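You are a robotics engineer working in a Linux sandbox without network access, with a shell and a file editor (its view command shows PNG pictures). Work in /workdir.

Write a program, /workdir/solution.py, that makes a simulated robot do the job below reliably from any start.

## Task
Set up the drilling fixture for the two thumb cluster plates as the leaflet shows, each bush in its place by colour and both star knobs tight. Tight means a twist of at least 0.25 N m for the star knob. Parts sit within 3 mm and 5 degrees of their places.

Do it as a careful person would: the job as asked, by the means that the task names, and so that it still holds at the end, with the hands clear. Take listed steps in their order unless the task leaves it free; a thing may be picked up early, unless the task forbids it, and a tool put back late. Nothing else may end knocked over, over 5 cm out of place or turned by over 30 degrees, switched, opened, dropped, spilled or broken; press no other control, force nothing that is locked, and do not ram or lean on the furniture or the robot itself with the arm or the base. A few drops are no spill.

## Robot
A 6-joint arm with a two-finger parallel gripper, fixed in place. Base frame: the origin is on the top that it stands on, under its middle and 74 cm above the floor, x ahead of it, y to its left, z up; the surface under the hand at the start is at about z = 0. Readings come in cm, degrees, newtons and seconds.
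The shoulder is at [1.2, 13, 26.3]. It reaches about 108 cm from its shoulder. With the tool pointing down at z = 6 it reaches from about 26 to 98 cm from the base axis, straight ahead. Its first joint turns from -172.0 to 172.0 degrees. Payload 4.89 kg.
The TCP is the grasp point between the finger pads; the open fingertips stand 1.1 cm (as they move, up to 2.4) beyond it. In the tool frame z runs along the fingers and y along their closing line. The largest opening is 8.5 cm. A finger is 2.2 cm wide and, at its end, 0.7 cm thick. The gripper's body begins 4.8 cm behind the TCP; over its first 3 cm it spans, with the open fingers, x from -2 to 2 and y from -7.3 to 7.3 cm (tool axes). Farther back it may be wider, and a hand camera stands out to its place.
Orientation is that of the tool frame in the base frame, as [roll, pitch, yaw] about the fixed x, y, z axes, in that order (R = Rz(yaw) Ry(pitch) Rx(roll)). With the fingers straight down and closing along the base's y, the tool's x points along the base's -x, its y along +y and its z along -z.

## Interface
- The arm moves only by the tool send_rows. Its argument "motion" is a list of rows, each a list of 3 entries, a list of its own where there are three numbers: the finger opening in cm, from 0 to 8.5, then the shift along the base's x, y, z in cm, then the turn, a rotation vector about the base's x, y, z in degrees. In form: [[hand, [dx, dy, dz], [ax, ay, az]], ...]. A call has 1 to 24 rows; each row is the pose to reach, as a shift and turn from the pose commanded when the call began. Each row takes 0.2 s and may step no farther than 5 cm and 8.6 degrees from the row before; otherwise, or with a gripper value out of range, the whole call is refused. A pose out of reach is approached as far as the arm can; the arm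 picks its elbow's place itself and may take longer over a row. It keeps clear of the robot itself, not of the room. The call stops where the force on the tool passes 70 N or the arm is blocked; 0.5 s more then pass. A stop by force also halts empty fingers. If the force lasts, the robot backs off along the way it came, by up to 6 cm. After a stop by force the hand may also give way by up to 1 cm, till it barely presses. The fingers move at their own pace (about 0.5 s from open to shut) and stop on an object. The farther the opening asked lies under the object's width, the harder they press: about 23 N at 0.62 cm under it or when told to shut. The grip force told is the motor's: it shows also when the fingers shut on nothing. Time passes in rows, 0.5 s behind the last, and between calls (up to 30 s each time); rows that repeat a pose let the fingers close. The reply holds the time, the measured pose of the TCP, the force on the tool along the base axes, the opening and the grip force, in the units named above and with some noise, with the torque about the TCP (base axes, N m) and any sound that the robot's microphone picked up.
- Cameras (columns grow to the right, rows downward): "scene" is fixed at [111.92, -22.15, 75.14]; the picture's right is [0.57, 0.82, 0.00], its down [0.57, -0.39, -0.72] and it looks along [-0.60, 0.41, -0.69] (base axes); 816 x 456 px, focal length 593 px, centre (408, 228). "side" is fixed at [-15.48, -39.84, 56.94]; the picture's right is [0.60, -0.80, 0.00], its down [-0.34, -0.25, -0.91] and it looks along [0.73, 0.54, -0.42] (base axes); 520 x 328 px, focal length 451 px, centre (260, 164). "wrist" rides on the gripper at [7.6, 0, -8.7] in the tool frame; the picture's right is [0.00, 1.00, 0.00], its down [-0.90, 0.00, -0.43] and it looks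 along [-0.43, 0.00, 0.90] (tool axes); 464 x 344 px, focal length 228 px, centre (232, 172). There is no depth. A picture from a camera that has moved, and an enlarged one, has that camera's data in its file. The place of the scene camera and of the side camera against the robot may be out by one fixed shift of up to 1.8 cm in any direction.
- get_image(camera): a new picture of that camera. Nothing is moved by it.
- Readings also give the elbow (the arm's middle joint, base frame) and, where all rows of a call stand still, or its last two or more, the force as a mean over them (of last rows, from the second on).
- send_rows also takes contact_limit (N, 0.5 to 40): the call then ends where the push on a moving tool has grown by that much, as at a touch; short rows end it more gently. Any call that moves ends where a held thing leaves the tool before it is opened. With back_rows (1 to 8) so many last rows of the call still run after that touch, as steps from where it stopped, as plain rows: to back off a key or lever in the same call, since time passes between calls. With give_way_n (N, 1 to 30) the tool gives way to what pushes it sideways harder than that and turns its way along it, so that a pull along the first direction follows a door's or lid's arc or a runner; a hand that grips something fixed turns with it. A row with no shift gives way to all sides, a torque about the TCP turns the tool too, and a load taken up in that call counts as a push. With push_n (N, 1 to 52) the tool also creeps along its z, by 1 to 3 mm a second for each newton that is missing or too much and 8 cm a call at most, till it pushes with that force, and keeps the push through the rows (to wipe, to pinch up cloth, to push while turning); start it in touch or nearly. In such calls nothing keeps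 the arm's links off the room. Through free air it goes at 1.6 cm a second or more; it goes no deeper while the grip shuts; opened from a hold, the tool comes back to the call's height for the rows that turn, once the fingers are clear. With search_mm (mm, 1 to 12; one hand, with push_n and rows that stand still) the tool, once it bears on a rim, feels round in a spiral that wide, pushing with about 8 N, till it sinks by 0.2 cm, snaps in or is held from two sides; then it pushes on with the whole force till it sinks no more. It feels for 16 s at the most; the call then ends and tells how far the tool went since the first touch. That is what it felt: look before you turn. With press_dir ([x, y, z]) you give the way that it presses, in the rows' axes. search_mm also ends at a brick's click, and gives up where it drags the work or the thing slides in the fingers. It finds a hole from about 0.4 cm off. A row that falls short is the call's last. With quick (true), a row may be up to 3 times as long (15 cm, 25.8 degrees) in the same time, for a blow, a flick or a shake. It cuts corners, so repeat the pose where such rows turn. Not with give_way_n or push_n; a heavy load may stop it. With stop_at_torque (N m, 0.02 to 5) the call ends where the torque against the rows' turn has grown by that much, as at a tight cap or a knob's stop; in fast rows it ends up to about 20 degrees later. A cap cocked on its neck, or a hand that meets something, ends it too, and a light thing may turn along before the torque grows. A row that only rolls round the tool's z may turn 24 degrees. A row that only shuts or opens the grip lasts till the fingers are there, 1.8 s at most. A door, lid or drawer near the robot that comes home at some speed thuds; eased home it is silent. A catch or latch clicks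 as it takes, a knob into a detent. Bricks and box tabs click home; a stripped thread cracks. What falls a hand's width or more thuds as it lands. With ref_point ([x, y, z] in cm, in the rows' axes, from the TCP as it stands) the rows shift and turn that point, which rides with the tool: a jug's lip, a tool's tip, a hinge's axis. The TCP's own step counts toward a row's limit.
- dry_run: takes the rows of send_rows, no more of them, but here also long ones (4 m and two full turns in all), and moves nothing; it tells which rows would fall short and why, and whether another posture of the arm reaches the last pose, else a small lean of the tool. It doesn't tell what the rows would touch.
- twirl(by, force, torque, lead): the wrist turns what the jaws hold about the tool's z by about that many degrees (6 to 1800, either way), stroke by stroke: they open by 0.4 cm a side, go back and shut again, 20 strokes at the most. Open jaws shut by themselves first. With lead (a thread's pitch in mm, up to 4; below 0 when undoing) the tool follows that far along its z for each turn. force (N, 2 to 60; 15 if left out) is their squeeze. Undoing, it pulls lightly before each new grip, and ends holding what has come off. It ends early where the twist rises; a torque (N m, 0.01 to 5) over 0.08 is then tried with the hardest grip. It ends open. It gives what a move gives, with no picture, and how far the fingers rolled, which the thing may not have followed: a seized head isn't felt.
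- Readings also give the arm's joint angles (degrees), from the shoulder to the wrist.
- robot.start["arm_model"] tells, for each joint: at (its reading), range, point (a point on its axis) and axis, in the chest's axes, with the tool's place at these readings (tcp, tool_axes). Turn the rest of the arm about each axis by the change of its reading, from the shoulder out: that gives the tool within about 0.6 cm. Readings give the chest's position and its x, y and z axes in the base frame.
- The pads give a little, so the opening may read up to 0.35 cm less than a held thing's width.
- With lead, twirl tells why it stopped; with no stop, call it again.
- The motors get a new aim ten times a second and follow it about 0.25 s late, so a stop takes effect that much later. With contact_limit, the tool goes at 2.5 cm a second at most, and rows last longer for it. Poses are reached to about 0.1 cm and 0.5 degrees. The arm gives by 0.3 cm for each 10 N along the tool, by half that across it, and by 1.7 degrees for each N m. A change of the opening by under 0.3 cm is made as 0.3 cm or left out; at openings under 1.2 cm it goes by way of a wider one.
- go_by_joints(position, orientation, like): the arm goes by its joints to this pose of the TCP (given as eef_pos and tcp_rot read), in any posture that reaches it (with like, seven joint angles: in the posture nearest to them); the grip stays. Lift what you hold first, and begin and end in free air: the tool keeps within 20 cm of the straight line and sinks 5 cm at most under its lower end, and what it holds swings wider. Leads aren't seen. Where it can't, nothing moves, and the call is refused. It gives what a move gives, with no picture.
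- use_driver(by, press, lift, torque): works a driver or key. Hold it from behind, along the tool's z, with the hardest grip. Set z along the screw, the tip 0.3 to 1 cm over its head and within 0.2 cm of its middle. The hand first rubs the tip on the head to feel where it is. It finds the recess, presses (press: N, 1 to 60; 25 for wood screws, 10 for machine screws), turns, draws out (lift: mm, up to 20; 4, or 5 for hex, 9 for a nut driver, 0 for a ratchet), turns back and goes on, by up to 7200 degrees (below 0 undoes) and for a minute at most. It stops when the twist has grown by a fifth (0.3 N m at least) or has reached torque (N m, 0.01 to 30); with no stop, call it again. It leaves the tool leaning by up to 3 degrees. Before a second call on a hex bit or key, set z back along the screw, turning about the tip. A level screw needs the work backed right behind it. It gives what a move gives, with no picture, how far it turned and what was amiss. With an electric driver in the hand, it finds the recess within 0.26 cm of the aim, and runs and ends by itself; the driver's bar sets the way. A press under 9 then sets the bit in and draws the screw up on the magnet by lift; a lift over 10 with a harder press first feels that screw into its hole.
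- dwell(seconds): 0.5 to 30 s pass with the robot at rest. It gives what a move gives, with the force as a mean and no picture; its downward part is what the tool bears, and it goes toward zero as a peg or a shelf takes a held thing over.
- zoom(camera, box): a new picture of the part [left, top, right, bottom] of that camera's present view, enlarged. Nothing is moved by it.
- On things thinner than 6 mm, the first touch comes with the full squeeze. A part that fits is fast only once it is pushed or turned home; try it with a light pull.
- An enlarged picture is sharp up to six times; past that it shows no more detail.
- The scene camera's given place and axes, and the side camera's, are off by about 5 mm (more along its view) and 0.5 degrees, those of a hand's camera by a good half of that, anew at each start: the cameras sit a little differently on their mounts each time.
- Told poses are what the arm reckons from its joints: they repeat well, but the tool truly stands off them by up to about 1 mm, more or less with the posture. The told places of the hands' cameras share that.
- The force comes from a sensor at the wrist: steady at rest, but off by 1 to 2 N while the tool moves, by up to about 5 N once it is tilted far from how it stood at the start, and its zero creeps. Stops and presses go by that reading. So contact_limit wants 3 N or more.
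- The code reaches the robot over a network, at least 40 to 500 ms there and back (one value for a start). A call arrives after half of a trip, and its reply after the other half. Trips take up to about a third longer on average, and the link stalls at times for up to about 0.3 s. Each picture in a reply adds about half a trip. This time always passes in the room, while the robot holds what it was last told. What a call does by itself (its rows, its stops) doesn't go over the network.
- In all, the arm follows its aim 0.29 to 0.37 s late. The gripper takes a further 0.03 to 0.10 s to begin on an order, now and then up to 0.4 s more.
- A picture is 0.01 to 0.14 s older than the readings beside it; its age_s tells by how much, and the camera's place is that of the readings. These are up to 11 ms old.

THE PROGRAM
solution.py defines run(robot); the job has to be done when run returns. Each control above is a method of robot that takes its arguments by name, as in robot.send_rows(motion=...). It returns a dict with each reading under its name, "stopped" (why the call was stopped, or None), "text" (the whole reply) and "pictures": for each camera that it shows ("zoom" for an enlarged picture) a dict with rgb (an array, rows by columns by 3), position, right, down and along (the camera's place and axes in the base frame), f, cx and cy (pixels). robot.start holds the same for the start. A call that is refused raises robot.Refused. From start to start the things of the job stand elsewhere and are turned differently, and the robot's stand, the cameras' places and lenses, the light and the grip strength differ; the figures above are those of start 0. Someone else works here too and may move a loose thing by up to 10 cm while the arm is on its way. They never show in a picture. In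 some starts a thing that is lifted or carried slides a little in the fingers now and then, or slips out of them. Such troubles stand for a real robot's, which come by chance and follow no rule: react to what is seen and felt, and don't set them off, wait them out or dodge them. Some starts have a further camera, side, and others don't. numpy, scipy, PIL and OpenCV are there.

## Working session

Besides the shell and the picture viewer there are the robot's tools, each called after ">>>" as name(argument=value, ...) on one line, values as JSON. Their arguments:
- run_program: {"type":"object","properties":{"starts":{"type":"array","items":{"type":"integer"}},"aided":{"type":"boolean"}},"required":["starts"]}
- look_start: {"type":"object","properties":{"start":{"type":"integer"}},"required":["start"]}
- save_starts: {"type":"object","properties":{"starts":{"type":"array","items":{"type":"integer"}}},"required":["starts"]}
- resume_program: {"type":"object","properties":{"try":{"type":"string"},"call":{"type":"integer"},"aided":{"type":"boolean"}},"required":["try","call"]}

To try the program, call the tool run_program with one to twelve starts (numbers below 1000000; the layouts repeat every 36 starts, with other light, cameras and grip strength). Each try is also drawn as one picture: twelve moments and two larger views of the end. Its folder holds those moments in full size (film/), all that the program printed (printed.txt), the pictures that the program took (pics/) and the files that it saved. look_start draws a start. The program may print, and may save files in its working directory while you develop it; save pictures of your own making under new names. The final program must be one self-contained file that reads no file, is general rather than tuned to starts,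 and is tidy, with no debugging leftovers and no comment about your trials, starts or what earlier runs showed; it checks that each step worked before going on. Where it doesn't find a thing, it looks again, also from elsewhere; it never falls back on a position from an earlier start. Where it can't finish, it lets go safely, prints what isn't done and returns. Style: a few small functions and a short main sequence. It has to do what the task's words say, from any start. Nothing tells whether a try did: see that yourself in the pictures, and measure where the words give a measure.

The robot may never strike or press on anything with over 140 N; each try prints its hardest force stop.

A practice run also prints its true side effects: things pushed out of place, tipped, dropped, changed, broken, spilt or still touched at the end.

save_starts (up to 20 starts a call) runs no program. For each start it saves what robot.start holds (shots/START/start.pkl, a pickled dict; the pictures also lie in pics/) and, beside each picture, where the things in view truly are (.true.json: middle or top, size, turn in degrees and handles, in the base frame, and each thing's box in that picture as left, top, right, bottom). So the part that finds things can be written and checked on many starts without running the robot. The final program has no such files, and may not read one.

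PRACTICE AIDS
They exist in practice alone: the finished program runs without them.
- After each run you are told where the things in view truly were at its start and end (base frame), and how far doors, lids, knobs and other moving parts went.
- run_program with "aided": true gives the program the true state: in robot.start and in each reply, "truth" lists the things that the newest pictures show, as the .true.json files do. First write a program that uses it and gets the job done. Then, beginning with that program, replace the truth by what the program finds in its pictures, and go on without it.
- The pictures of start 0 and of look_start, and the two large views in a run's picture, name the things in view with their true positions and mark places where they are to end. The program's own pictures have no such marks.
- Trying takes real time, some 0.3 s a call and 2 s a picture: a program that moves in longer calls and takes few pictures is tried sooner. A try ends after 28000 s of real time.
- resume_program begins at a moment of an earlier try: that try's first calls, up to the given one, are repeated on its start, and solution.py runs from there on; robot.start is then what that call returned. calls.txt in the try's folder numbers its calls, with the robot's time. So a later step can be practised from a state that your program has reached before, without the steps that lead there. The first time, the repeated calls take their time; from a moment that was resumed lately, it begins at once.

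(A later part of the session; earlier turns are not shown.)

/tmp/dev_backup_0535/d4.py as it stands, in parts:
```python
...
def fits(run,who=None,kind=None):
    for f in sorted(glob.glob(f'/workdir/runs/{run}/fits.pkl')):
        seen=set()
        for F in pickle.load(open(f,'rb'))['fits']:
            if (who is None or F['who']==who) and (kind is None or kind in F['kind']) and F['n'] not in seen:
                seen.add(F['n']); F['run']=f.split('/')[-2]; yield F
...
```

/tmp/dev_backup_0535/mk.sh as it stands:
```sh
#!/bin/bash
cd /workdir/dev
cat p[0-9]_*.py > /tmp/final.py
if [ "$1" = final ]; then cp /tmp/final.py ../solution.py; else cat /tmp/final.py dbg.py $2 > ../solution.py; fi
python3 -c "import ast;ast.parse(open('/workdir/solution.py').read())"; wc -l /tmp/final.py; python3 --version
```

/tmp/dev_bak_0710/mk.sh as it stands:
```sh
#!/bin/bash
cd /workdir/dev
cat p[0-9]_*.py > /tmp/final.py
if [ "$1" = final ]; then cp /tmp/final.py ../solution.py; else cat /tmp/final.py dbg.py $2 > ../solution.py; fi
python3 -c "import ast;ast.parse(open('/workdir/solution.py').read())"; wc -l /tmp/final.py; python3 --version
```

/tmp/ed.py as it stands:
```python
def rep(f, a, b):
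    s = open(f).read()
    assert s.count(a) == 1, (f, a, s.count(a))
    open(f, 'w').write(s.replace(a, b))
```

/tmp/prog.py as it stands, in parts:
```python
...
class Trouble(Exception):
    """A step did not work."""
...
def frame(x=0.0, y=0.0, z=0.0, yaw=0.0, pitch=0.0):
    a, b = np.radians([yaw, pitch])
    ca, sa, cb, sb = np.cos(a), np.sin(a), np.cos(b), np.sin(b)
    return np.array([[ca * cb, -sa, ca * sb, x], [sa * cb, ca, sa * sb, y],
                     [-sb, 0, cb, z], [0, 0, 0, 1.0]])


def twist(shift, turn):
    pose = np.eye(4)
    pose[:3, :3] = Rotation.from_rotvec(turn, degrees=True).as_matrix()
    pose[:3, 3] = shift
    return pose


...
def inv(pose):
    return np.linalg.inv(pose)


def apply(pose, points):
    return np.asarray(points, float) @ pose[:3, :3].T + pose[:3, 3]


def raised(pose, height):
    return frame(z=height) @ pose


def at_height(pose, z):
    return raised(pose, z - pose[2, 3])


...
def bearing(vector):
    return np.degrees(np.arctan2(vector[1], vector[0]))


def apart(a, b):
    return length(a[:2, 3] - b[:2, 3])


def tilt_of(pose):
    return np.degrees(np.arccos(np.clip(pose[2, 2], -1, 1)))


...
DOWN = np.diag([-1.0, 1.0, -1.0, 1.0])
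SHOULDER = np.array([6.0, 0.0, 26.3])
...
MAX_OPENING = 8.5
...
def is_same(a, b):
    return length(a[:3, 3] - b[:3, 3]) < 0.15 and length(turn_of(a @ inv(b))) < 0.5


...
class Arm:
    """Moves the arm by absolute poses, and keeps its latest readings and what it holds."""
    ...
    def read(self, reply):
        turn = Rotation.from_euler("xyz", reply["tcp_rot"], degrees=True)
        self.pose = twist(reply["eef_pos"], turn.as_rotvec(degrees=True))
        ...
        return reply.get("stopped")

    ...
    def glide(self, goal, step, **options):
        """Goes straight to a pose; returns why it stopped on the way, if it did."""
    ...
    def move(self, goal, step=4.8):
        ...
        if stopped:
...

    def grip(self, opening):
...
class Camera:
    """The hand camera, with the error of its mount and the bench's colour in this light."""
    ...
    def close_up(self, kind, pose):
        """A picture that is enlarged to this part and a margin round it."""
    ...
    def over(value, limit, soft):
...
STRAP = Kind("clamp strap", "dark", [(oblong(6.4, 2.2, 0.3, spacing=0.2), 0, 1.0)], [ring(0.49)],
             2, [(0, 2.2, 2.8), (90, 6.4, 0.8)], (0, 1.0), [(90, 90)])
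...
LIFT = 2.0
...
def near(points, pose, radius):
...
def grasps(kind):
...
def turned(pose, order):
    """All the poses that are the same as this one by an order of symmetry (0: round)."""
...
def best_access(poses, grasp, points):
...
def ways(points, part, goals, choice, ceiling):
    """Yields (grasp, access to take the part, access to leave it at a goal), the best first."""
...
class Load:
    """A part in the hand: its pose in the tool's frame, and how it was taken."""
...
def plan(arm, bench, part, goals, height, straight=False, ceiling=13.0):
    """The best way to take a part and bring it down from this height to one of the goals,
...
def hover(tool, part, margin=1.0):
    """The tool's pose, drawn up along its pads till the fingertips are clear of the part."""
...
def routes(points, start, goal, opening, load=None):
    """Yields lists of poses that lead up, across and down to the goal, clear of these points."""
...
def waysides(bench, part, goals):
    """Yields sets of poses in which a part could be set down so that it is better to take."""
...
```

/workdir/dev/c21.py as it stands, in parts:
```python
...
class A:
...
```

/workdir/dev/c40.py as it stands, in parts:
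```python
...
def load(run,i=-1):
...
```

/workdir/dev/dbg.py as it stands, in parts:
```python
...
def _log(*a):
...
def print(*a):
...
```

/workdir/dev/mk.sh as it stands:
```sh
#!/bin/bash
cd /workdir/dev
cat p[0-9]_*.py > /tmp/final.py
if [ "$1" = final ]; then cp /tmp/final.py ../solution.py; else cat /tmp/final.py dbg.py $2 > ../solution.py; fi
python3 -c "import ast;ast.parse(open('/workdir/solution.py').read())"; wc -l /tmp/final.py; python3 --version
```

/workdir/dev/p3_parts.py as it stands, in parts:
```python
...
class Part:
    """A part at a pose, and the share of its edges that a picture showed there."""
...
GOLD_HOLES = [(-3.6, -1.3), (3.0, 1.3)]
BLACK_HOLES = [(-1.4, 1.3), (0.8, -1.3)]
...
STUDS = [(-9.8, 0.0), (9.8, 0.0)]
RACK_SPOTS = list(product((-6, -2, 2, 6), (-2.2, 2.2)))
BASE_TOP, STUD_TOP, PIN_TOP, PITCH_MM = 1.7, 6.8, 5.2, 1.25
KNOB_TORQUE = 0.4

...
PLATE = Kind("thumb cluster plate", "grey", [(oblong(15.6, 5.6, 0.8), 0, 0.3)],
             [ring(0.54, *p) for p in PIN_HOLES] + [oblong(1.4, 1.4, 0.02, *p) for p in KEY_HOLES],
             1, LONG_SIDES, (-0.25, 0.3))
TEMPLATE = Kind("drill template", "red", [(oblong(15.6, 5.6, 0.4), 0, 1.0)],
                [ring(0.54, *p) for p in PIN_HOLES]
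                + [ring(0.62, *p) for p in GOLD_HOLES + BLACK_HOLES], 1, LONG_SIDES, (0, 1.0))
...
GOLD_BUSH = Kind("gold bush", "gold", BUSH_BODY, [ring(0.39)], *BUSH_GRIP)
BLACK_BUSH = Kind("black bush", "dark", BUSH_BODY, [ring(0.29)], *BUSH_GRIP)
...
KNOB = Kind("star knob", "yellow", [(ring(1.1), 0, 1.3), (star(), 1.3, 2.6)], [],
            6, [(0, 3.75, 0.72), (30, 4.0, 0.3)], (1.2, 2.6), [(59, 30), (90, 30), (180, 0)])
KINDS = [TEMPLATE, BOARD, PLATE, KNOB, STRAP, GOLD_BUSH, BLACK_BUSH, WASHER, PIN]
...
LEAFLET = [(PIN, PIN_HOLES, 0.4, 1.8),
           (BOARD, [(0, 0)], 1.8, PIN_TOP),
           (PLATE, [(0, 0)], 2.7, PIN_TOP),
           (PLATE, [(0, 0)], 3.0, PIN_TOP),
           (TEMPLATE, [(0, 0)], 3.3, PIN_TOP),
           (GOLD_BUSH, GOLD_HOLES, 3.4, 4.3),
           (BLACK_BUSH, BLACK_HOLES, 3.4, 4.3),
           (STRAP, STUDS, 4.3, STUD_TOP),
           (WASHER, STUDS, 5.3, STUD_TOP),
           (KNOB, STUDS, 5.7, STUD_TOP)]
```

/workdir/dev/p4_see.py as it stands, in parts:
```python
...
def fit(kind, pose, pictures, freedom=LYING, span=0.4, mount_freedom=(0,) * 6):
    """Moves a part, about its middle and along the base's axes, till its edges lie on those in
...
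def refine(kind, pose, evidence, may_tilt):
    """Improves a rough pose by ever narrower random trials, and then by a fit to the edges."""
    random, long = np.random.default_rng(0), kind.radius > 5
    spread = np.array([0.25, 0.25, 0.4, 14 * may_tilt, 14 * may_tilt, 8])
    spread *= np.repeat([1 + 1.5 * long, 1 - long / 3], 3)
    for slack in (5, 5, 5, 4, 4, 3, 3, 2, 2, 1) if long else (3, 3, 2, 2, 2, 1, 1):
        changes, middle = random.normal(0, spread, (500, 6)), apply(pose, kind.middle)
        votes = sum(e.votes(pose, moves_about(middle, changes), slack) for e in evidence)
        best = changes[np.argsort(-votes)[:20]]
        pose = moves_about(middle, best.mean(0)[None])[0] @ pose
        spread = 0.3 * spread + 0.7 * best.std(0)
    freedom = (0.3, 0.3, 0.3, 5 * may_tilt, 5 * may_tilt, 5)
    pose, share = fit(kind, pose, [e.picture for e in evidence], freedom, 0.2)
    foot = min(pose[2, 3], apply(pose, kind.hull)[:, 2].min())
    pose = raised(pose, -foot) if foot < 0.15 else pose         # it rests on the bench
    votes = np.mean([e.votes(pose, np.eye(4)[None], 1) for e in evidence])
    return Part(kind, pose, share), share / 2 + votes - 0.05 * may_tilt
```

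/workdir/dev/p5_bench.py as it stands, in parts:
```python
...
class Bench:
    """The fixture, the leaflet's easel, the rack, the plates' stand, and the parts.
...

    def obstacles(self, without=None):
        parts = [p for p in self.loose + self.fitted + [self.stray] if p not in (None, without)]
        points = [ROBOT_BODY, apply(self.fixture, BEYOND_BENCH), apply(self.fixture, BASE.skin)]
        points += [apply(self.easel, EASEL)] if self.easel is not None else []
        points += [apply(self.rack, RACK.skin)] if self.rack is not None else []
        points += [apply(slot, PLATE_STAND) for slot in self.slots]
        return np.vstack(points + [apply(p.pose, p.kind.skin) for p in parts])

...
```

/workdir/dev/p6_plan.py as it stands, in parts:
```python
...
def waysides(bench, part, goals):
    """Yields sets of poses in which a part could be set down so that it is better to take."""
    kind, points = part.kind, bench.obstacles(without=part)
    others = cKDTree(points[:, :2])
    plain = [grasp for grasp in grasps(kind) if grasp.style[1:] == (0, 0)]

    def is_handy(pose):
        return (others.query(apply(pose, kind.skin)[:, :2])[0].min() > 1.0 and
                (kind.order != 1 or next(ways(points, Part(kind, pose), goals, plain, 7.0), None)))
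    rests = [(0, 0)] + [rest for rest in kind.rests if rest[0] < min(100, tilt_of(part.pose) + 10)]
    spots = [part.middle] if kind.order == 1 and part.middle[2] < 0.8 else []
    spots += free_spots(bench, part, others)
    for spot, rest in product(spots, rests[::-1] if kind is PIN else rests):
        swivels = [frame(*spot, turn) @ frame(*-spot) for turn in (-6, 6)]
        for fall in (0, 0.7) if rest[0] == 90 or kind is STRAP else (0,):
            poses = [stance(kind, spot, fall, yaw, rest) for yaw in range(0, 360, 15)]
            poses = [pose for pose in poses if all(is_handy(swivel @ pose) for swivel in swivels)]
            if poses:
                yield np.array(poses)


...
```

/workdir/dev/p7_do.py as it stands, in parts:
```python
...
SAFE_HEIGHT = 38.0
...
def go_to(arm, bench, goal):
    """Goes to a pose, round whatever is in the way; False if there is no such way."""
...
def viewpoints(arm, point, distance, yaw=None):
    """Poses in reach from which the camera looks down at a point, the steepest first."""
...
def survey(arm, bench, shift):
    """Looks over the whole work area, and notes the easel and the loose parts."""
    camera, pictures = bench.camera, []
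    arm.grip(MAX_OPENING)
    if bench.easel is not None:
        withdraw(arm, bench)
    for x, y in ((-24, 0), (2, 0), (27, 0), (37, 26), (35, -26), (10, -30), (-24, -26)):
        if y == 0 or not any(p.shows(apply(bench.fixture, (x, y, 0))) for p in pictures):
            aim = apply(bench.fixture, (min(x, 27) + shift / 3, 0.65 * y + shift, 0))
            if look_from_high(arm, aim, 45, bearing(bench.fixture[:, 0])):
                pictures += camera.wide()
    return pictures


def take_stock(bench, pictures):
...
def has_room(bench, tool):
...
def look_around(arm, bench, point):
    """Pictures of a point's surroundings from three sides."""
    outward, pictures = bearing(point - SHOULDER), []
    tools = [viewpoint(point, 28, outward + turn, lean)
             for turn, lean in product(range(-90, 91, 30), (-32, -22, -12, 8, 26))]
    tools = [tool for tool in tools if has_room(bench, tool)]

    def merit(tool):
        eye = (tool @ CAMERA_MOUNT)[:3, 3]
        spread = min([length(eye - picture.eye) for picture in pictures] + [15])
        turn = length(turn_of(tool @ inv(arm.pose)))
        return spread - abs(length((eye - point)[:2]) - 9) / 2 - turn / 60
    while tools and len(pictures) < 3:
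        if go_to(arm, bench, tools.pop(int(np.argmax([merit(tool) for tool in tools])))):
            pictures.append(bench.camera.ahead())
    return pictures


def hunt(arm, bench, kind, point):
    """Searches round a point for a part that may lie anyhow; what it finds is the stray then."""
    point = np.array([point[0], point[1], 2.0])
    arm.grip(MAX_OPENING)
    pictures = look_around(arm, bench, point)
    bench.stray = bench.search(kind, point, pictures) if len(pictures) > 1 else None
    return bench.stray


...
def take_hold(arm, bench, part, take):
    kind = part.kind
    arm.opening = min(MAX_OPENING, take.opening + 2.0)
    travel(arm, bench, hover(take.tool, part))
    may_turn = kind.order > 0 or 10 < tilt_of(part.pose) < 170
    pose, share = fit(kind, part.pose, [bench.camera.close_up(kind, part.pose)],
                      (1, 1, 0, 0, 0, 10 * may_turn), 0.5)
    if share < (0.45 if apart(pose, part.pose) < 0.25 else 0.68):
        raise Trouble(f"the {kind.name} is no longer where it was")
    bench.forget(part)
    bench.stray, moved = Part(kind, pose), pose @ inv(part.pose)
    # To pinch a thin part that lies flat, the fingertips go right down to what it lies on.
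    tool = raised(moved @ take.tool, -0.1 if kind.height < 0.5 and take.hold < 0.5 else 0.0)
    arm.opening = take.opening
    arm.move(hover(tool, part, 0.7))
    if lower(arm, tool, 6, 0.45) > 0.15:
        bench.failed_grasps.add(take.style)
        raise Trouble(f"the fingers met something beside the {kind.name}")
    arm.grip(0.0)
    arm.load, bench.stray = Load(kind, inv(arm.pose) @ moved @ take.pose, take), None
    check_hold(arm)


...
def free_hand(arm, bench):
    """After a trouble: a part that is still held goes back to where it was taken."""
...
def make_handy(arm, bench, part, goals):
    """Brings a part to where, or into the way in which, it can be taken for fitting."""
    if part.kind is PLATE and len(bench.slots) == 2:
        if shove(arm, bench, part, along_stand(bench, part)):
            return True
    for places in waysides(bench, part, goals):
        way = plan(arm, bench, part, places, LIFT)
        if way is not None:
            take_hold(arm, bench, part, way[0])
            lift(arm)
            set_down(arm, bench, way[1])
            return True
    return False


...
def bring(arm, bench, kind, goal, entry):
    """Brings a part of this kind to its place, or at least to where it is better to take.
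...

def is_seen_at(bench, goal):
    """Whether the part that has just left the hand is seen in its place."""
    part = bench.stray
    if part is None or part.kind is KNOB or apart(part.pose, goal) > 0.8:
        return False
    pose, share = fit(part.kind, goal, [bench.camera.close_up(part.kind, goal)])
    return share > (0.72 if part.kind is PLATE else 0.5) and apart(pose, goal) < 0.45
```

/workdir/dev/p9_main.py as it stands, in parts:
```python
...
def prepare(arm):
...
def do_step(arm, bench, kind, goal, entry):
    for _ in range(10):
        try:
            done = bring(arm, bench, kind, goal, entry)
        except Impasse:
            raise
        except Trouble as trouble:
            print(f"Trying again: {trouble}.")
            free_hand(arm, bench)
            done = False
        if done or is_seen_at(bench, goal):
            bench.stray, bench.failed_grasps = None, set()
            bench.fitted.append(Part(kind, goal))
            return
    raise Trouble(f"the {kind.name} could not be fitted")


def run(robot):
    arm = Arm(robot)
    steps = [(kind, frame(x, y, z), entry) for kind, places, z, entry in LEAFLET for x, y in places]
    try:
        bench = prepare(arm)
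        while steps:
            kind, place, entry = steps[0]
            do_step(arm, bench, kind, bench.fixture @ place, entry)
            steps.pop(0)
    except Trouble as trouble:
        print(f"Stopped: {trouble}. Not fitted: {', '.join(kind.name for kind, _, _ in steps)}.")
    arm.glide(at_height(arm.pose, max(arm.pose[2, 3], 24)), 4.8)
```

```bash
cd /workdir; sed -n 212,250p runs/042_start13/log.txt | cut -c1-260; echo; grep -n "HUNT locating\|plan locating\|shove\|DROP locating\|FAILED\|Trying" runs/042_start1/log.txt | head -32| cut -c1-230;  echo; grep -n "HUNT locating\|plan locating\|shove\|DROP locating\|FAILED\|Trying" runs/042_start28/log.txt | head -32| cut -c1-230
```

```text
 824.0 c586      fit standing_pins locating pin share 0.51 d [ 0.13 -0.13  0.  ] rot [0. 0. 0.]
 824.0 c586    near [('star knob', [27.0, 8.3, 0.0], 0.85), ('clamp washer', [32.0, 1.2, 2.0], 1.0), ('clamp washer', [28.0, 1.2, 2.0], 1.0)]
 824.0 c587    plan clamp washer [28.01  1.18  2.  ] tilt 0 to [-9.8 -0.   5.3] 0 cpu 1.5 dry 0 slant 0/0 tool [ 0.   -0.    2.18] take 0.0/3.45 leave 1.1/3.45
 831.2 c591      fit take_hold clamp washer share 0.95 d [0.   0.02 0.  ] rot [ 0.  0. -0.]
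 834.1 c593      lower missing -0.03 w 3.44
 841.3 c598      send_rows {} | heard: thud [17.68  0.95 11.65] [-0.7 -1.2  1.2] w 0.0 [('heard', 'thud')]
 841.3 c598    DROP clamp washer [17.69  0.93  9.49]
 841.3 c598  PRINT Trying again: a move was stopped (the held thing left the tool).
 857.5 c613    HUNT clamp washer at [17.69  0.93  2.  ] cpu 0 ('mid', array([ 69.8 , -27.81,   1.32]), 'fx', array([24.06,  1.1 ,  1.32]), 'tilt 0 share 0.88') truth []
 857.5 c613    plan clamp washer [24.06  1.1   1.12] tilt 0 to [-9.8 -0.   5.3] 0 cpu 6.2 dry 0 None
 857.5 c613    plan clamp washer [24.06  1.1   1.12] tilt 0 to [ 15.17 -15.83  -0.  ] 0 cpu 6.3 dry 0 None
 857.5 c613    plan clamp washer [24.06  1.1   1.12] tilt 0 to [  3.17 -15.83  -0.  ] 0 cpu 6.3 dry 0 None
 857.5 c613    plan clamp washer [24.06  1.1   1.12] tilt 0 to [ 23.5  -19.17  -0.  ] 0 cpu 6.9 dry 0 None
 857.5 c613    plan clamp washer [24.06  1.1   1.12] tilt 0 to [ 11.17 -22.83  -0.  ] 0 cpu 6.9 dry 0 None
 857.5 c613    plan clamp washer [24.06  1.1   1.12] tilt 0 to [-9.8 -0.   5.3] 0 cpu 6.4 dry 0 None
 857.5 c613    shove clamp washer False cpu 28.4
 892.7 c618      fit standing_pins locating pin share 0.33 d [ 0.25 -0.22  0.  ] rot [0. 0. 0.]
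 892.7 c618    near [('star knob', [27.0, 8.3, -0.0], 0.96), ('clamp washer', [24.3, 1.1, 2.0], 0.93), ('clamp washer', [32.0, 1.2, 2.0], 1.0)]
 892.7 c619    plan clamp washer [32.01  1.18  2.  ] tilt 0 to [-9.8 -0.   5.3] 0 cpu 1.3 dry 0 slant 0/0 tool [0.   0.   2.18] take 0.0/3.45 leave 1.1/3.45
 899.3 c623      fit take_hold clamp washer share 0.97 d [-0.01  0.02  0.  ] rot [ 0.  0. -0.]
 902.1 c625      lower missing 0.06 w 3.44
 912.3 c631    DROP clamp washer [-9.88 -0.02  7.99]
 912.3 c631  PRINT Trying again: a move was stopped (the held thing left the tool).
 915.1 c634      fit is_seen_at clamp washer share 0.52 d [ 0.33 -0.37  0.  ] rot [ 0.    0.   -0.02]
 928.8 c647    HUNT clamp washer at [-9.88 -0.02  2.  ] cpu 1 ('mid', array([45.01, -4.73,  6.51]), 'fx', array([-9.79, -0.04,  6.51]), 'tilt 23 share 0.79') truth []
 928.8 c648    plan clamp washer [-9.81  0.03  6.32] tilt 23 to [-9.8 -0.   5.3] 0 cpu 5.9 dry 0 slant 11/12 tool [0.88 0.   2.13] take 0.9/3.45 leave 0.6/3.45
 938.3 c652      fit take_hold clamp washer share 0.70 d [-0.1  -0.03  0.  ] rot [-0.   0.  10.3]
 941.7 c654      lower missing 0.07 w 3.44
 947.8 c660      fit look_in_hand clamp washer share 0.70 d [0.13 0.1  0.  ] rot [ 0. -0. -0.]
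 947.8 c660      fit look_in_hand clamp washer share 0.75 d [-0.05 -0.05  0.48] rot [-3.6  -0.77 -0.03]
 952.4 c663      lower missing -0.05 w 2.24
 955.2 c666      fit is_seen_at clamp washer share 0.70 d [-0.05  0.02  0.  ] rot [ 0.    0.   -0.09]
 955.2 c666  DONE clamp washer
 960.1 c671    near [('star knob', [27.0, 8.3, -0.0], 0.8), ('black bush', [41.4, -1.8, 1.0], 0.78), ('clamp washer', [24.1, 1.1, 2.0], 0.81)]
 960.1 c672    plan clamp washer [24.1   1.15  2.  ] tilt 0 to [9.8 0.  5.3] 0 cpu 1.2 dry 0 slant 0/0 tool [0.   0.   2.18] take 0.0/3.45 leave 1.1/3.45
 966.8 c676      fit take_hold clamp washer share 0.58 d [-0.48  0.25  0.  ] rot [ 0.  0. -0.]
 966.8 c676  PRINT Trying again: the clamp washer is no longer where it was.
 972.9 c683    near [('star knob', [27.0, 8.3, 0.0], 0.78), ('black bush', [42.3, -2.7, 1.0], 0.75), ('clamp washer', [24.1, 1.1, 2.0], 0.78)]
 972.9 c684    plan clamp washer [24.09  1.14  2.  ] tilt 0 to [9.8 0.  5.3] 0 cpu 1.2 dry 0 slant 0/0 tool [-0.    0.    2.18] take 0.0/3.45 leave 1.1/3.45

23:  52.8 c48     plan locating pin [20.88  2.13  0.6 ] tilt 0 to [-5.6  1.4  0.4] 0 cpu 0.8 dry 0 slant 0/0 tool [0. 0. 5.] take 0.0/2.20 leave 0.0/2.20
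26:  69.4 c59     DROP locating pin [17.57  1.99  6.2 ]
27:  69.4 c59   PRINT Trying again: a move was stopped (the held thing left the tool).
28:  86.1 c74     HUNT locating pin at [17.56  1.99  2.  ] cpu 3 ('mid', array([ 72.31, -42.82,   2.1 ]), 'fx', array([26.49,  2.36,  2.1 ]), 'tilt 66 share 0.59') truth []
29:  86.1 c74     plan locating pin [24.32  2.04  1.11] tilt 66 to [-5.6  1.4  0.4] 0 cpu 0.8 dry 0 None
30:  86.1 c74     plan locating pin [24.32  2.04  1.11] tilt 66 to [ 12.5  -26.17  -0.  ] 0 cpu 0.7 dry 0 None
31:  86.1 c74     plan locating pin [24.32  2.04  1.11] tilt 66 to [  4.17 -28.5   -0.  ] 0 cpu 0.8 dry 0 None
32:  86.1 c74     plan locating pin [24.32  2.04  1.11] tilt 66 to [ 18.17 -31.83  -0.  ] 0 cpu 0.8 dry 0 None
33:  86.1 c74     plan locating pin [24.32  2.04  1.11] tilt 66 to [ -4.5  -28.17  -0.  ] 0 cpu 0.8 dry 0 None
34:  86.1 c74     plan locating pin [24.32  2.04  1.11] tilt 66 to [-5.6  1.4  0.4] 0 cpu 0.8 dry 0 None
35:  86.1 c74     shove locating pin False cpu 4.3
40: 115.4 c91     HUNT locating pin at [24.9   2.02  2.  ] cpu 3 ('mid', array([ 65.73, -42.81,   1.68]), 'fx', array([21.83, -2.28,  1.68]), 'tilt 90 share 0.54') truth []
41: 115.4 c91     plan locating pin [19.47 -1.86  1.68] tilt 90 to [-5.6  1.4  0.4] 0 cpu 0.2 dry 0 None
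42: 115.4 c92     plan locating pin [19.47 -1.86  1.68] tilt 90 to [ 10.8  -27.86   0.5 ] 90 cpu 0.3 dry 0 slant 0/0 tool [-2.41 -0.    3.4 ] take 0.0/2.20 leave 0.0/2.20
44: 124.3 c96   PRINT Trying again: the locating pin is no longer where it was.
45: 141.4 c110    HUNT locating pin at [21.83 -2.28  2.  ] cpu 4 ('mid', array([ 72.28, -42.82,   2.16]), 'fx', array([26.46,  2.34,  2.16]), 'tilt 66 share 0.67') truth []
46: 141.4 c111    plan locating pin [24.3   2.04  1.17] tilt 66 to [-5.6  1.4  0.4] 0 cpu 1.0 dry 0 slant 30/48 tool [2.09 0.   4.47] take 7.2/2.20 leave 1.6/2.20
49: 165.0 c122    DROP locating pin [9.58 3.36 6.46]
50: 165.0 c122  PRINT Trying again: a move was stopped (the held thing left the tool).
51: 180.0 c136    HUNT locating pin at [10.44  1.95  2.  ] cpu 4 ('mid', array([ 65.54, -42.59,   1.58]), 'fx', array([21.54, -2.26,  1.58]), 'tilt 59 share 0.50') truth []
52: 180.0 c137    plan locating pin [23.59 -2.56  0.35] tilt 59 to [-5.6  1.4  0.4] 0 cpu 1.6 dry 0 slant 12/48 tool [1.91 0.   4.71] take 0.9/2.20 leave 1.6/2.20
55: 194.0 c144  PRINT Trying again: the locating pin is not in the hand.
56: 212.0 c158    HUNT locating pin at [21.35 -2.18  2.  ] cpu 4 ('mid', array([ 66.47, -42.48,   1.55]), 'fx', array([22.12, -1.53,  1.55]), 'tilt 90 share 0.52') truth []
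57: 212.0 c158    plan locating pin [19.75 -1.16  1.55] tilt 90 to [-5.6  1.4  0.4] 0 cpu 0.2 dry 0 None
58: 212.0 c159    plan locating pin [19.75 -1.16  1.55] tilt 90 to [ 10.8  -27.86   0.5 ] 90 cpu 1.2 dry 0 slant 0/0 tool [-2.41  0.    3.4 ] take 1.3/2.20 leave 0.0/2.20
60: 222.8 c163  PRINT Trying again: the locating pin is no longer where it was.
61: 240.0 c177    HUNT locating pin at [22.12 -1.53  2.  ] cpu 4 ('mid', array([ 66.48, -42.48,   1.63]), 'fx', array([22.13, -1.52,  1.63]), 'tilt 90 share 0.52') truth []
62: 240.0 c177    plan locating pin [19.76 -1.13  1.63] tilt 90 to [-5.6  1.4  0.4] 0 cpu 0.2 dry 0 None
63: 240.0 c178    plan locating pin [19.76 -1.13  1.63] tilt 90 to [ 10.8  -27.86   0.5 ] 90 cpu 0.3 dry 0 slant 0/0 tool [-2.41  0.    3.4 ] take 0.0/2.20 leave 0.0/2.20
65: 249.9 c182  PRINT Trying again: the locating pin is no longer where it was.
66: 267.0 c196    HUNT locating pin at [22.13 -1.52  2.  ] cpu 4 ('mid', array([ 66.48, -42.49,   1.59]), 'fx', array([22.13, -1.52,  1.59]), 'tilt 90 share 0.55') truth []
67: 267.0 c196    plan locating pin [19.76 -1.18  1.59] tilt 90 to [-5.6  1.4  0.4] 0 cpu 0.2 dry 0 None

23:  63.2 c48     plan locating pin [20.    1.23  0.6 ] tilt 0 to [-5.6  1.4  0.4] 0 cpu 0.9 dry 0 slant 0/0 tool [ 0. -0.  5.] take 0.0/2.20 leave 0.0/2.20
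26:  83.1 c59     DROP locating pin [10.39  1.29  7.99]
27:  83.1 c59   PRINT Trying again: a move was stopped (the held thing left the tool).
28: 102.1 c74     HUNT locating pin at [10.4   1.28  2.  ] cpu 3 ('mid', array([76.96, 24.79,  2.4 ]), 'fx', array([16.93,  1.39,  2.4 ]), 'tilt 0 share 0.88') truth []
29: 102.1 c75     plan locating pin [16.93  1.39 -0.  ] tilt 0 to [-5.6  1.4  0.4] 0 cpu 0.3 dry 0 slant 0/0 tool [0. 0. 5.] take 0.0/2.20 leave 0.0/2.20
42: 142.1 c100    plan locating pin [24.    1.22  0.6 ] tilt 0 to [ 5.4 -1.3  0.4] 0 cpu 0.5 dry 0 slant 0/0 tool [ 0. -0.  5.] take 0.0/2.20 leave 0.0/2.20
45: 166.0 c111    DROP locating pin [11.53 -0.52  8.03]
46: 166.0 c111  PRINT Trying again: a move was stopped (the held thing left the tool).
47: 185.1 c126    HUNT locating pin at [11.54 -0.51  2.  ] cpu 4 ('mid', array([75.37, 23.91,  0.73]), 'fx', array([15.35,  0.51,  0.73]), 'tilt 90 share 0.60') truth []
48: 185.1 c126    plan locating pin [17.75  0.53  0.73] tilt 90 to [ 5.4 -1.3  0.4] 0 cpu 0.6 dry 0 None
49: 185.1 c126    plan locating pin [17.75  0.53  0.73] tilt 90 to [ -7.57 -15.83   0.5 ] 90 cpu 1.7 dry 0 None
50: 185.1 c126    plan locating pin [17.75  0.53  0.73] tilt 90 to [ -7.57 -15.83   1.2 ] 90 cpu 1.7 dry 0 None
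51: 185.1 c126    plan locating pin [17.75  0.53  0.73] tilt 90 to [ -5.17 -15.83  -0.  ] 0 cpu 0.6 dry 0 None
52: 185.1 c126    plan locating pin [17.75  0.53  0.73] tilt 90 to [ -3.57 -22.83   0.5 ] 90 cpu 1.8 dry 0 None
53: 185.1 c126    plan locating pin [17.75  0.53  0.73] tilt 90 to [ -3.57 -22.83   1.2 ] 90 cpu 1.8 dry 0 None
54: 185.1 c126    plan locating pin [17.75  0.53  0.73] tilt 90 to [ -1.17 -22.83  -0.  ] 0 cpu 0.7 dry 0 None
55: 185.1 c126    plan locating pin [17.75  0.53  0.73] tilt 90 to [  9.77 -25.5    0.5 ] 90 cpu 1.8 dry 0 None
56: 185.1 c126    plan locating pin [17.75  0.53  0.73] tilt 90 to [  9.77 -25.5    1.2 ] 90 cpu 1.8 dry 0 None
57: 185.1 c126    plan locating pin [17.75  0.53  0.73] tilt 90 to [ 12.17 -25.5   -0.  ] 0 cpu 0.6 dry 0 None
58: 185.1 c126    plan locating pin [17.75  0.53  0.73] tilt 90 to [-15.57 -19.17   0.5 ] 90 cpu 1.8 dry 0 None
59: 185.1 c126    plan locating pin [17.75  0.53  0.73] tilt 90 to [-15.57 -19.17   1.2 ] 90 cpu 1.8 dry 0 None
60: 185.1 c126    plan locating pin [17.75  0.53  0.73] tilt 90 to [-13.17 -19.17  -0.  ] 0 cpu 0.7 dry 0 None
61: 185.1 c126    plan locating pin [17.75  0.53  0.73] tilt 90 to [ 5.4 -1.3  0.4] 0 cpu 0.7 dry 0 None
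62: 185.1 c126    shove locating pin False cpu 0.5
68: 278.9 c182    HUNT locating pin at [-8. -0.  2.] cpu 4 ('mid', array([46.92, 21.04,  1.66]), 'fx', array([-13.1 ,  -2.37,   1.66]), 'tilt 90 share 0.58') truth []
69: 278.9 c182    plan locating pin [-13.1    0.03   1.66] tilt 90 to [ 5.4 -1.3  0.4] 0 cpu 0.8 dry 0 None
70: 278.9 c182    plan locating pin [-13.1    0.03   1.66] tilt 90 to [ -9.57 -15.83   0.5 ] 90 cpu 3.5 dry 0 None
71: 278.9 c182    plan locating pin [-13.1    0.03   1.66] tilt 90 to [ -9.57 -15.83   1.2 ] 90 cpu 3.4 dry 0 None
72: 278.9 c182    plan locating pin [-13.1    0.03   1.66] tilt 90 to [ -7.17 -15.83  -0.  ] 0 cpu 0.8 dry 0 None
73: 278.9 c182    plan locating pin [-13.1    0.03   1.66] tilt 90 to [-16.57 -20.17   0.5 ] 90 cpu 3.4 dry 0 None
74: 278.9 c182    plan locating pin [-13.1    0.03   1.66] tilt 90 to [-16.57 -20.17   1.2 ] 90 cpu 3.5 dry 0 None
75: 278.9 c182    plan locating pin [-13.1    0.03   1.66] tilt 90 to [-14.17 -20.17  -0.  ] 0 cpu 0.8 dry 0 None
```

```bash
cd /workdir/dev; cat /tmp/ed.py; cat > /tmp/e.py <<'E'
from ed import rep
rep('p4_see.py','''    freedom = (0.3, 0.3, 0.3, 5 * may_tilt, 5 * may_tilt, 5)
    pose, share = fit(kind, pose, [e.picture for e in evidence], freedom, 0.2)
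    foot = min(pose[2, 3], apply(pose, kind.hull)[:, 2].min())
    pose = raised(pose, -foot) if foot < 0.15 else pose         # it rests on the bench
''','''    pictures = [e.picture for e in evidence]
    pose, share = fit(kind, pose, pictures, (0.3, 0.3, 0.3, 5 * may_tilt, 5 * may_tilt, 5), 0.2)
    foot = min(pose[2, 3], apply(pose, kind.hull)[:, 2].min())
    pose = raised(pose, -foot) if foot < 0.15 else pose         # it rests on the bench
    if foot < -0.3:
        pose, share = fit(kind, pose, pictures, span=0.2)
''')
rep('p7_do.py','''    if share < (0.45 if apart(pose, part.pose) < 0.25 else 0.68):
''','''    if share < np.interp(apart(pose, part.pose), (0.1, 0.35), (0.33, 0.68)):
''')
rep('p7_do.py','''        way = plan(arm, bench, part, places, LIFT)
''','''        way = plan(arm, bench, part, places, LIFT, ceiling=13 + 3 * (tilt_of(part.pose) > 120))
''')
rep('p7_do.py','''def is_seen_at(bench, goal):
    """Whether the part that has just left the hand is seen in its place."""
    part = bench.stray
    if part is None or part.kind is KNOB or apart(part.pose, goal) > 0.8:
        return False
    pose, share = fit(part.kind, goal, [bench.camera.close_up(part.kind, goal)])
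    return share > (0.72 if part.kind is PLATE else 0.5) and apart(pose, goal) < 0.45
''','''def is_seen_at(kind, goal, picture):
    pose, share = fit(kind, goal, [picture])
    least = {PLATE: 0.72, GOLD_BUSH: 0.65, BLACK_BUSH: 0.65}.get(kind, 0.5)
    return share > least and apart(pose, goal) < 0.45


def has_landed(bench, goal):
    """Whether the part that has just left the hand is seen in its place."""
    part = bench.stray
    if part is None or part.kind is KNOB or apart(part.pose, goal) > 0.8:
        return False
    return is_seen_at(part.kind, goal, bench.camera.close_up(part.kind, goal))
''')
rep('p7_do.py','''HOOK''','''HOOK''') if False else None
rep('p9_main.py','''        if done or is_seen_at(bench, goal):''','''        if done or has_landed(bench, goal):''')
rep('p9_main.py','''def run(robot):
    arm = Arm(robot)
    steps = [(kind, frame(x, y, z), entry) for kind, places, z, entry in LEAFLET for x, y in places]
    try:
        bench = prepare(arm)
        while steps:
            kind, place, entry = steps[0]
            do_step(arm, bench, kind, bench.fixture @ place, entry)
            steps.pop(0)
    except Trouble as trouble:
''','''def upset_bushes(arm, bench):
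    """Looks the fixture over. Nothing holds the bushes down, so a knock may have unseated one."""
    middle = raised(bench.fixture, TEMPLATE_TOP)
    doubtful = [part for part in bench.fitted if part.kind in (GOLD_BUSH, BLACK_BUSH)]
    for tool in islice(viewpoints(arm, middle[:3, 3], 26), 2):
        if doubtful and has_room(bench, tool) and go_to(arm, bench, tool):
            picture = bench.camera.close_up(TEMPLATE, middle)
            doubtful = [part for part in doubtful if not is_seen_at(part.kind, part.pose, picture)]
    return doubtful


def reseat(arm, bench, bush):
    bench.fitted.remove(bush)
    bench.stray = bush
    do_step(arm, bench, bush.kind, bush.pose, TEMPLATE_TOP)


def run(robot):
    arm = Arm(robot)
    steps = [(kind, frame(x, y, z), entry) for kind, places, z, entry in LEAFLET for x, y in places]
    try:
        bench = prepare(arm)
        while steps:
            kind, place, entry = steps[0]
            do_step(arm, bench, kind, bench.fixture @ place, entry)
            steps.pop(0)
        for bush in upset_bushes(arm, bench):
            reseat(arm, bench, bush)
    except Trouble as trouble:
''')
rep('p3_parts.py','BASE_TOP, STUD_TOP, PIN_TOP, PITCH_MM = 1.7, 6.8, 5.2, 1.25\nKNOB_TORQUE = 0.4','BASE_TOP, TEMPLATE_TOP, PIN_TOP, STUD_TOP = 1.7, 4.3, 5.2, 6.8\nPITCH_MM, KNOB_TORQUE = 1.25, 0.4')
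rep('p3_parts.py','(GOLD_BUSH, GOLD_HOLES, 3.4, 4.3)','(GOLD_BUSH, GOLD_HOLES, 3.4, TEMPLATE_TOP)')
rep('p3_parts.py','(BLACK_BUSH, BLACK_HOLES, 3.4, 4.3)','(BLACK_BUSH, BLACK_HOLES, 3.4, TEMPLATE_TOP)')
E
PYTHONPATH=/tmp python3 /tmp/e.py; tail -48 p9_main.py; grep " cal " ../runs/042_start25/log.txt; sed -n 712,718p ../runs/042_start25/calls.txt
```

```text
def rep(f, a, b):
    s = open(f).read()
    assert s.count(a) == 1, (f, a, s.count(a))
    open(f, 'w').write(s.replace(a, b))
def do_step(arm, bench, kind, goal, entry):
    for _ in range(10):
        try:
            done = bring(arm, bench, kind, goal, entry)
        except Impasse:
            raise
        except Trouble as trouble:
            print(f"Trying again: {trouble}.")
            free_hand(arm, bench)
            done = False
        if done or has_landed(bench, goal):
            bench.stray, bench.failed_grasps = None, set()
            bench.fitted.append(Part(kind, goal))
            return
    raise Trouble(f"the {kind.name} could not be fitted")


def upset_bushes(arm, bench):
    """Looks the fixture over. Nothing holds the bushes down, so a knock may have unseated one."""
    middle = raised(bench.fixture, TEMPLATE_TOP)
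    doubtful = [part for part in bench.fitted if part.kind in (GOLD_BUSH, BLACK_BUSH)]
    for tool in islice(viewpoints(arm, middle[:3, 3], 26), 2):
        if doubtful and has_room(bench, tool) and go_to(arm, bench, tool):
            picture = bench.camera.close_up(TEMPLATE, middle)
            doubtful = [part for part in doubtful if not is_seen_at(part.kind, part.pose, picture)]
    return doubtful


def reseat(arm, bench, bush):
    bench.fitted.remove(bush)
    bench.stray = bush
    do_step(arm, bench, bush.kind, bush.pose, TEMPLATE_TOP)


def run(robot):
    arm = Arm(robot)
    steps = [(kind, frame(x, y, z), entry) for kind, places, z, entry in LEAFLET for x, y in places]
    try:
        bench = prepare(arm)
        while steps:
            kind, place, entry = steps[0]
            do_step(arm, bench, kind, bench.fixture @ place, entry)
            steps.pop(0)
        for bush in upset_bushes(arm, bench):
            reseat(arm, bench, bush)
    except Trouble as trouble:
        print(f"Stopped: {trouble}. Not fitted: {', '.join(kind.name for kind, _, _ in steps)}.")
    arm.glide(at_height(arm.pose, max(arm.pose[2, 3], 24)), 4.8)
  43.0 c34   cal [ 51.99 -11.61   0.  ] -45.01 [ 0.05 -0.14 -0.29] [ 0.13  0.14 -0.18]
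712 1219.8 s dry_run
713 1221.2 s send_rows
714 1225.5 s send_rows
715 1225.9 s zoom
716 1240.1 s send_rows
717 1240.4 s dry_run
718 1240.9 s dry_run
```

```bash
cd /workdir/dev; cat > /tmp/e.py <<'E'
from ed import rep
s=open('p9_main.py').read()
s=s[:s.index('def do_step')]+'''def do_step(arm, bench, kind, goal, entry):
    bench.begin_step(goal)
    for _ in range(10):
        try:
            done = bring(arm, bench, kind, goal, entry)
        except Impasse:
            raise
        except Trouble as trouble:
            print(f"Trying again: {trouble}.")
            free_hand(arm, bench)
            done = False
        if done or has_landed(bench, goal):
            bench.stray = None
            bench.fitted.append(Part(kind, goal))
            return
    raise Trouble(f"the {kind.name} could not be fitted")


def work_off(arm, bench, steps):
    """Does the steps in their order, and strikes each one off the list once it is done."""
    while steps:
        kind, place, entry = steps[0]
        do_step(arm, bench, kind, bench.fixture @ place, entry)
        steps.pop(0)


def steps_to_redo(arm, bench):
    """Looks the fixture over: nothing holds the bushes down, so a knock may have unseated one."""
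    pictures = look_around(arm, bench, apply(bench.fixture, (0, 0, TEMPLATE_TOP)))
    return [(kind, place, entry) for kind, place, entry in STEPS if kind in (GOLD_BUSH, BLACK_BUSH)
            and sum(is_seen_at(kind, bench.fixture @ place, p) - 0.5 for p in pictures) < 0]


def run(robot):
    arm, steps = Arm(robot), list(STEPS)
    try:
        bench = prepare(arm)
        work_off(arm, bench, steps)
        steps += steps_to_redo(arm, bench)
        work_off(arm, bench, steps)
    except Trouble as trouble:
        print(f"Stopped: {trouble}. Not fitted: {[kind.name for kind, _, _ in steps]}.")
    arm.glide(at_height(arm.pose, max(arm.pose[2, 3], 24)), 4.8)
'''
open('p9_main.py','w').write(s)
rep('p3_parts.py','''           (KNOB, STUDS, 5.7, STUD_TOP)]
''','''           (KNOB, STUDS, 5.7, STUD_TOP)]
STEPS = [(kind, frame(x, y, z), entry) for kind, places, z, entry in LEAFLET for x, y in places]
''')
rep('p5_bench.py','''    def obstacles(self, without=None):''','''    def begin_step(self, goal):
        """If the step has been done before, what was fitted then is the stray."""
        self.stray = next((part for part in self.fitted if is_same(part.pose, goal)), None)
        self.fitted = [part for part in self.fitted if part is not self.stray]
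        self.failed_grasps = set()

    def obstacles(self, without=None):''')
rep('p7_do.py','''    outward, pictures = bearing(point - SHOULDER), []
    tools =''','''    arm.grip(MAX_OPENING)
    outward, pictures = bearing(point - SHOULDER), []
    tools =''')
rep('p7_do.py','''    arm.grip(MAX_OPENING)
    pictures = look_around(arm, bench, point)''','''    pictures = look_around(arm, bench, point)''')
E
PYTHONPATH=/tmp python3 /tmp/e.py; cat short.py only.py
cat > res.py <<'E'

_ALL = list(STEPS)
STEPS[:] = STEPS[-2:]
_redo = steps_to_redo
def steps_to_redo(arm, bench):
    STEPS[:] = _ALL
    r = _redo(arm, bench); _log('REDO', [(k.name, p[:3, 3]) for k, p, e in r]); return r
def prepare(arm):
    camera = Camera(arm); camera.error = twist([0.05, -0.14, -0.29], [0.13, 0.14, -0.18])
    bench = Bench(camera, frame(51.99, -11.61, 0, -45.01))
    arm.move(at_height(arm.pose, SAFE_HEIGHT))
    take_stock(bench, survey(arm, bench, 0))
    bench.loose.sort(key=lambda p: p.kind.name)
    bench.fitted = [Part(k, bench.fixture @ p) for k, p, e in _ALL[:-2]]
    return bench
_S['sim'] = 1226 + 1300
E
./mk.sh dev res.py; cat > c46.py <<'E'
from c40 import *
for run in ('042_start15','042_start25'):
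    D=pickle.load(open(f'/workdir/runs/{run}/fits.pkl','rb'))
    for i in [i for i,h in enumerate(D['hunts']) if h['kind']=='star knob' and h['found'] is not None and tilt_of(h['found'])>170][:3]:
        B=load(run,i); T=B.fixture; part=Part(KNOB,D['hunts'][i]['found']); B.stray=part
        a=A(); a.pose=frame(*T[:2,3],25,bearing(T[:,0]))@DOWN
        goals=turned(T@frame(9.8,0,5.7),0)
        for pl in waysides(B,part,goals):
            w=plan(a,B,part,pl,LIFT,ceiling=16)
            if w: print(run,i,round(tilt_of(pl[0])),pl[0][2,3].round(2),w[0].style,'%.1f %.1f hold %.2f'%(w[0].cost,w[1].cost,w[0].hold),'slant %.0f %.0f'%(tilt_of(w[0].tool@DOWN),tilt_of(w[1].tool@DOWN))); break
        else: print(run,i,None)
E
head -20 lay.py; python3 c46.py
```

```text
LEAFLET = LEAFLET[:4]

LEAFLET = LEAFLET[7:8]
LEAFLET[0] = (STRAP, STUDS, 1.8, STUD_TOP)
_S['verbose'] = True; _S['sim'] = 330
1778 /tmp/final.py
Python 3.13.15
"""Truth-based benches for offline planning."""
from devlib import *
import os,re
os.chdir('/workdir'); from tr import truth; os.chdir('/workdir/dev')
def _truth(s):
    os.chdir('/workdir'); T=truth(s); os.chdir('/workdir/dev'); return T
def fixture_of(s):
    for f in sorted(glob.glob(f'/workdir/runs/0*_start{s}/log.txt'))[::-1]:
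        t=open(f).read(); m=re.search(r' cal \[\s*(\S+)\s+(\S+)\s+\S+\s*\] (\S+)',t); e=re.findall(r'easel \[\s*(\S+)\s+(\S+)',t)
        if m and len(e)>1: return frame(float(m[1]),float(m[2]),0,float(m[3])),(float(e[1][0]),float(e[1][1]))
    E=pickle.load(open('cal.pkl','rb'))
    if str(s) in E: return E[str(s)][0],None
    return None,None
def pose_of(t):
    kind=NAMED[t['name']]
    return kind,stance(kind,np.array(t['centre'],float),t['foot_top_z'][0],t['yaw'],(t['tilt'],0))
def layout(s):
    T=_truth(s); F,e=fixture_of(s)
    parts=[Part(*pose_of(t)) for t in T]
    on=np.array([p.middle for p in parts if p.kind in (PIN,WASHER)]); yaw=[t['yaw'] for t in T if t['name']=='locating pin'][0]
042_start15 11 None
042_start15 12 None
042_start15 13 None
042_start25 11 None
042_start25 12 None
042_start25 13 None
```

```bash
cd /workdir/dev; cat > c47.py <<'E'
from c40 import *
run='042_start25'; i=11
D=pickle.load(open(f'/workdir/runs/{run}/fits.pkl','rb'))
B=load(run,i); T=B.fixture; part=Part(KNOB,D['hunts'][i]['found']); B.stray=part
pts=B.obstacles(without=part); goals=turned(T@frame(9.8,0,5.7),0); origins=turned(part.pose,6)
pls=[]
for pl in waysides(B,part,goals):
    pls.append(pl)
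    if len(pls)==4: break
for g in grasps(KNOB):
    if g.style[0][0]==0 and g.style[1] in(-132,-138):
        a=best_access(origins,g,near(pts,part.pose,11)); b=[best_access(pl,g,near(pts,pl[0],11)) for pl in pls[2:]]
        if a: print(g.style,g.tool[:3,3].round(2),'hold %.2f cost %.1f take %.1f'%(g.hold,g.cost,a.cost),[x and round(x.cost,1) for x in b])
for g,t,l in islice(ways(pts,part,pls[3],grasps(KNOB),16),5):
    print(g.style,g.cost,t.cost,l.cost)
    a=A(); a.pose=frame(*T[:2,3],25,bearing(T[:,0]))@DOWN
    load_,lifted=Load(KNOB,inv(g.tool),t),raised(t.tool,LIFT)
    print(next(routes(B.obstacles(),a.pose,hover(t.tool,part),t.opening),None) is not None, next(routes(pts,lifted,raised(l.tool,2),t.width,load_),None) is not None)
E
python3 c47.py
```

```text
((0, 3.75, 0.72), -138, np.float64(0.45000000000000007)) [-1.22  0.    0.04] hold 0.39 cost 3.5 take 2.6 [None, None]
((0, 3.75, 0.72), -138, np.float64(0.9)) [-0.77  0.    0.04] hold 0.53 cost 3.1 take 2.6 [None, None]
((0, 3.75, 0.72), -138, np.float64(0.9)) [-0.85  0.   -0.05] hold 0.40 cost 3.8 take 1.4 [None, None]
((0, 3.75, 0.72), -132, np.float64(0.9)) [-1.05  0.    0.15] hold 0.41 cost 3.8 take 3.1 [None, None]
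```

```bash
cd /workdir/dev; cat > /tmp/e.py <<'E'
from ed import rep
rep('p6_plan.py','for fall in (0, 0.7) if rest[0] == 90 or kind is STRAP else (0,):','for fall in (0, 0.7, 1.4) if rest[0] == 90 or kind is STRAP else (0,):')
E
PYTHONPATH=/tmp python3 /tmp/e.py; ./mk.sh dev res.py; python3 c46.py; sed -i 's/len(pls)==4/len(pls)==5/' c47.py; python3 c47.py
```

```text
1778 /tmp/final.py
Python 3.13.15
042_start15 11 90 3.27 ((0, 3.75, 0.72), -132, np.float64(0.9)) 3.1 7.0 hold 0.41 slant 48 50
042_start15 12 90 3.27 ((0, 3.75, 0.72), -132, np.float64(0.9)) 3.1 7.0 hold 0.41 slant 48 50
042_start15 13 90 3.27 ((0, 3.75, 0.72), -132, np.float64(0.9)) 4.1 7.0 hold 0.41 slant 48 50
042_start25 11 90 3.27 ((0, 3.75, 0.72), -132, np.float64(0.9)) 3.1 7.2 hold 0.41 slant 48 50
042_start25 12 90 3.27 ((0, 3.75, 0.72), -132, np.float64(0.9)) 3.1 7.2 hold 0.41 slant 48 50
042_start25 13 None
((0, 3.75, 0.72), -138, np.float64(0.45000000000000007)) [-1.22  0.    0.04] hold 0.39 cost 3.5 take 2.6 [None, None, None]
((0, 3.75, 0.72), -138, np.float64(0.9)) [-0.77  0.    0.04] hold 0.53 cost 3.1 take 2.6 [None, None, None]
((0, 3.75, 0.72), -138, np.float64(0.9)) [-0.85  0.   -0.05] hold 0.40 cost 3.8 take 1.4 [None, None, None]
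((0, 3.75, 0.72), -132, np.float64(0.9)) [-1.05  0.    0.15] hold 0.41 cost 3.8 take 3.1 [None, None, np.float64(7.2)]
```

```bash
cd /workdir/dev; cat > /tmp/e.py <<'E'
from ed import rep
rep('p3_parts.py','[(59, 30), (90, 30), (180, 0)]','[(59, -30), (90, -30), (180, 0)]')
rep('p6_plan.py','for fall in (0, 0.7, 1.4) if','for fall in (0, 0.7) if')
E
PYTHONPATH=/tmp python3 /tmp/e.py; ./mk.sh dev res.py; python3 c46.py; sed -i 's/ceiling=16/ceiling=13/' c46.py; python3 c46.py
```

```text
1778 /tmp/final.py
Python 3.13.15
042_start15 11 90 1.87 ((30, 4.0, 0.3), -138, np.float64(0.9)) 1.4 3.8 hold 0.59 slant 42 48
042_start15 12 90 1.87 ((30, 4.0, 0.3), -138, np.float64(0.9)) 1.5 3.8 hold 0.59 slant 42 48
042_start15 13 90 1.87 ((30, 4.0, 0.3), -138, np.float64(0.9)) 1.6 3.8 hold 0.59 slant 42 48
042_start25 11 90 1.87 ((30, 4.0, 0.3), -138, np.float64(0.9)) 1.4 3.8 hold 0.59 slant 42 48
042_start25 12 90 1.87 ((30, 4.0, 0.3), -132, np.float64(0.9)) 2.0 3.1 hold 0.53 slant 48 42
042_start25 13 90 1.87 ((30, 4.0, 0.3), -138, np.float64(0.9)) 1.7 3.8 hold 0.59 slant 42 48
042_start15 11 90 1.87 ((30, 4.0, 0.3), -138, np.float64(0.9)) 1.4 3.8 hold 0.59 slant 42 48
042_start15 12 90 1.87 ((30, 4.0, 0.3), -138, np.float64(0.9)) 1.5 3.8 hold 0.59 slant 42 48
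042_start15 13 90 1.87 ((30, 4.0, 0.3), -138, np.float64(0.9)) 1.6 3.8 hold 0.59 slant 42 48
042_start25 11 90 1.87 ((30, 4.0, 0.3), -138, np.float64(0.9)) 1.4 3.8 hold 0.59 slant 42 48
042_start25 12 90 1.87 ((30, 4.0, 0.3), -132, np.float64(0.9)) 2.0 3.1 hold 0.53 slant 48 42
042_start25 13 90 1.87 ((30, 4.0, 0.3), -138, np.float64(0.9)) 1.7 3.8 hold 0.59 slant 42 48
```

```bash
cd /workdir/dev; cat > /tmp/e.py <<'E'
from ed import rep
rep('p7_do.py',', LIFT, ceiling=13 + 3 * (tilt_of(part.pose) > 120))',', LIFT)')
E
PYTHONPATH=/tmp python3 /tmp/e.py; ./mk.sh dev res.py
```

```text
1778 /tmp/final.py
Python 3.13.15
```

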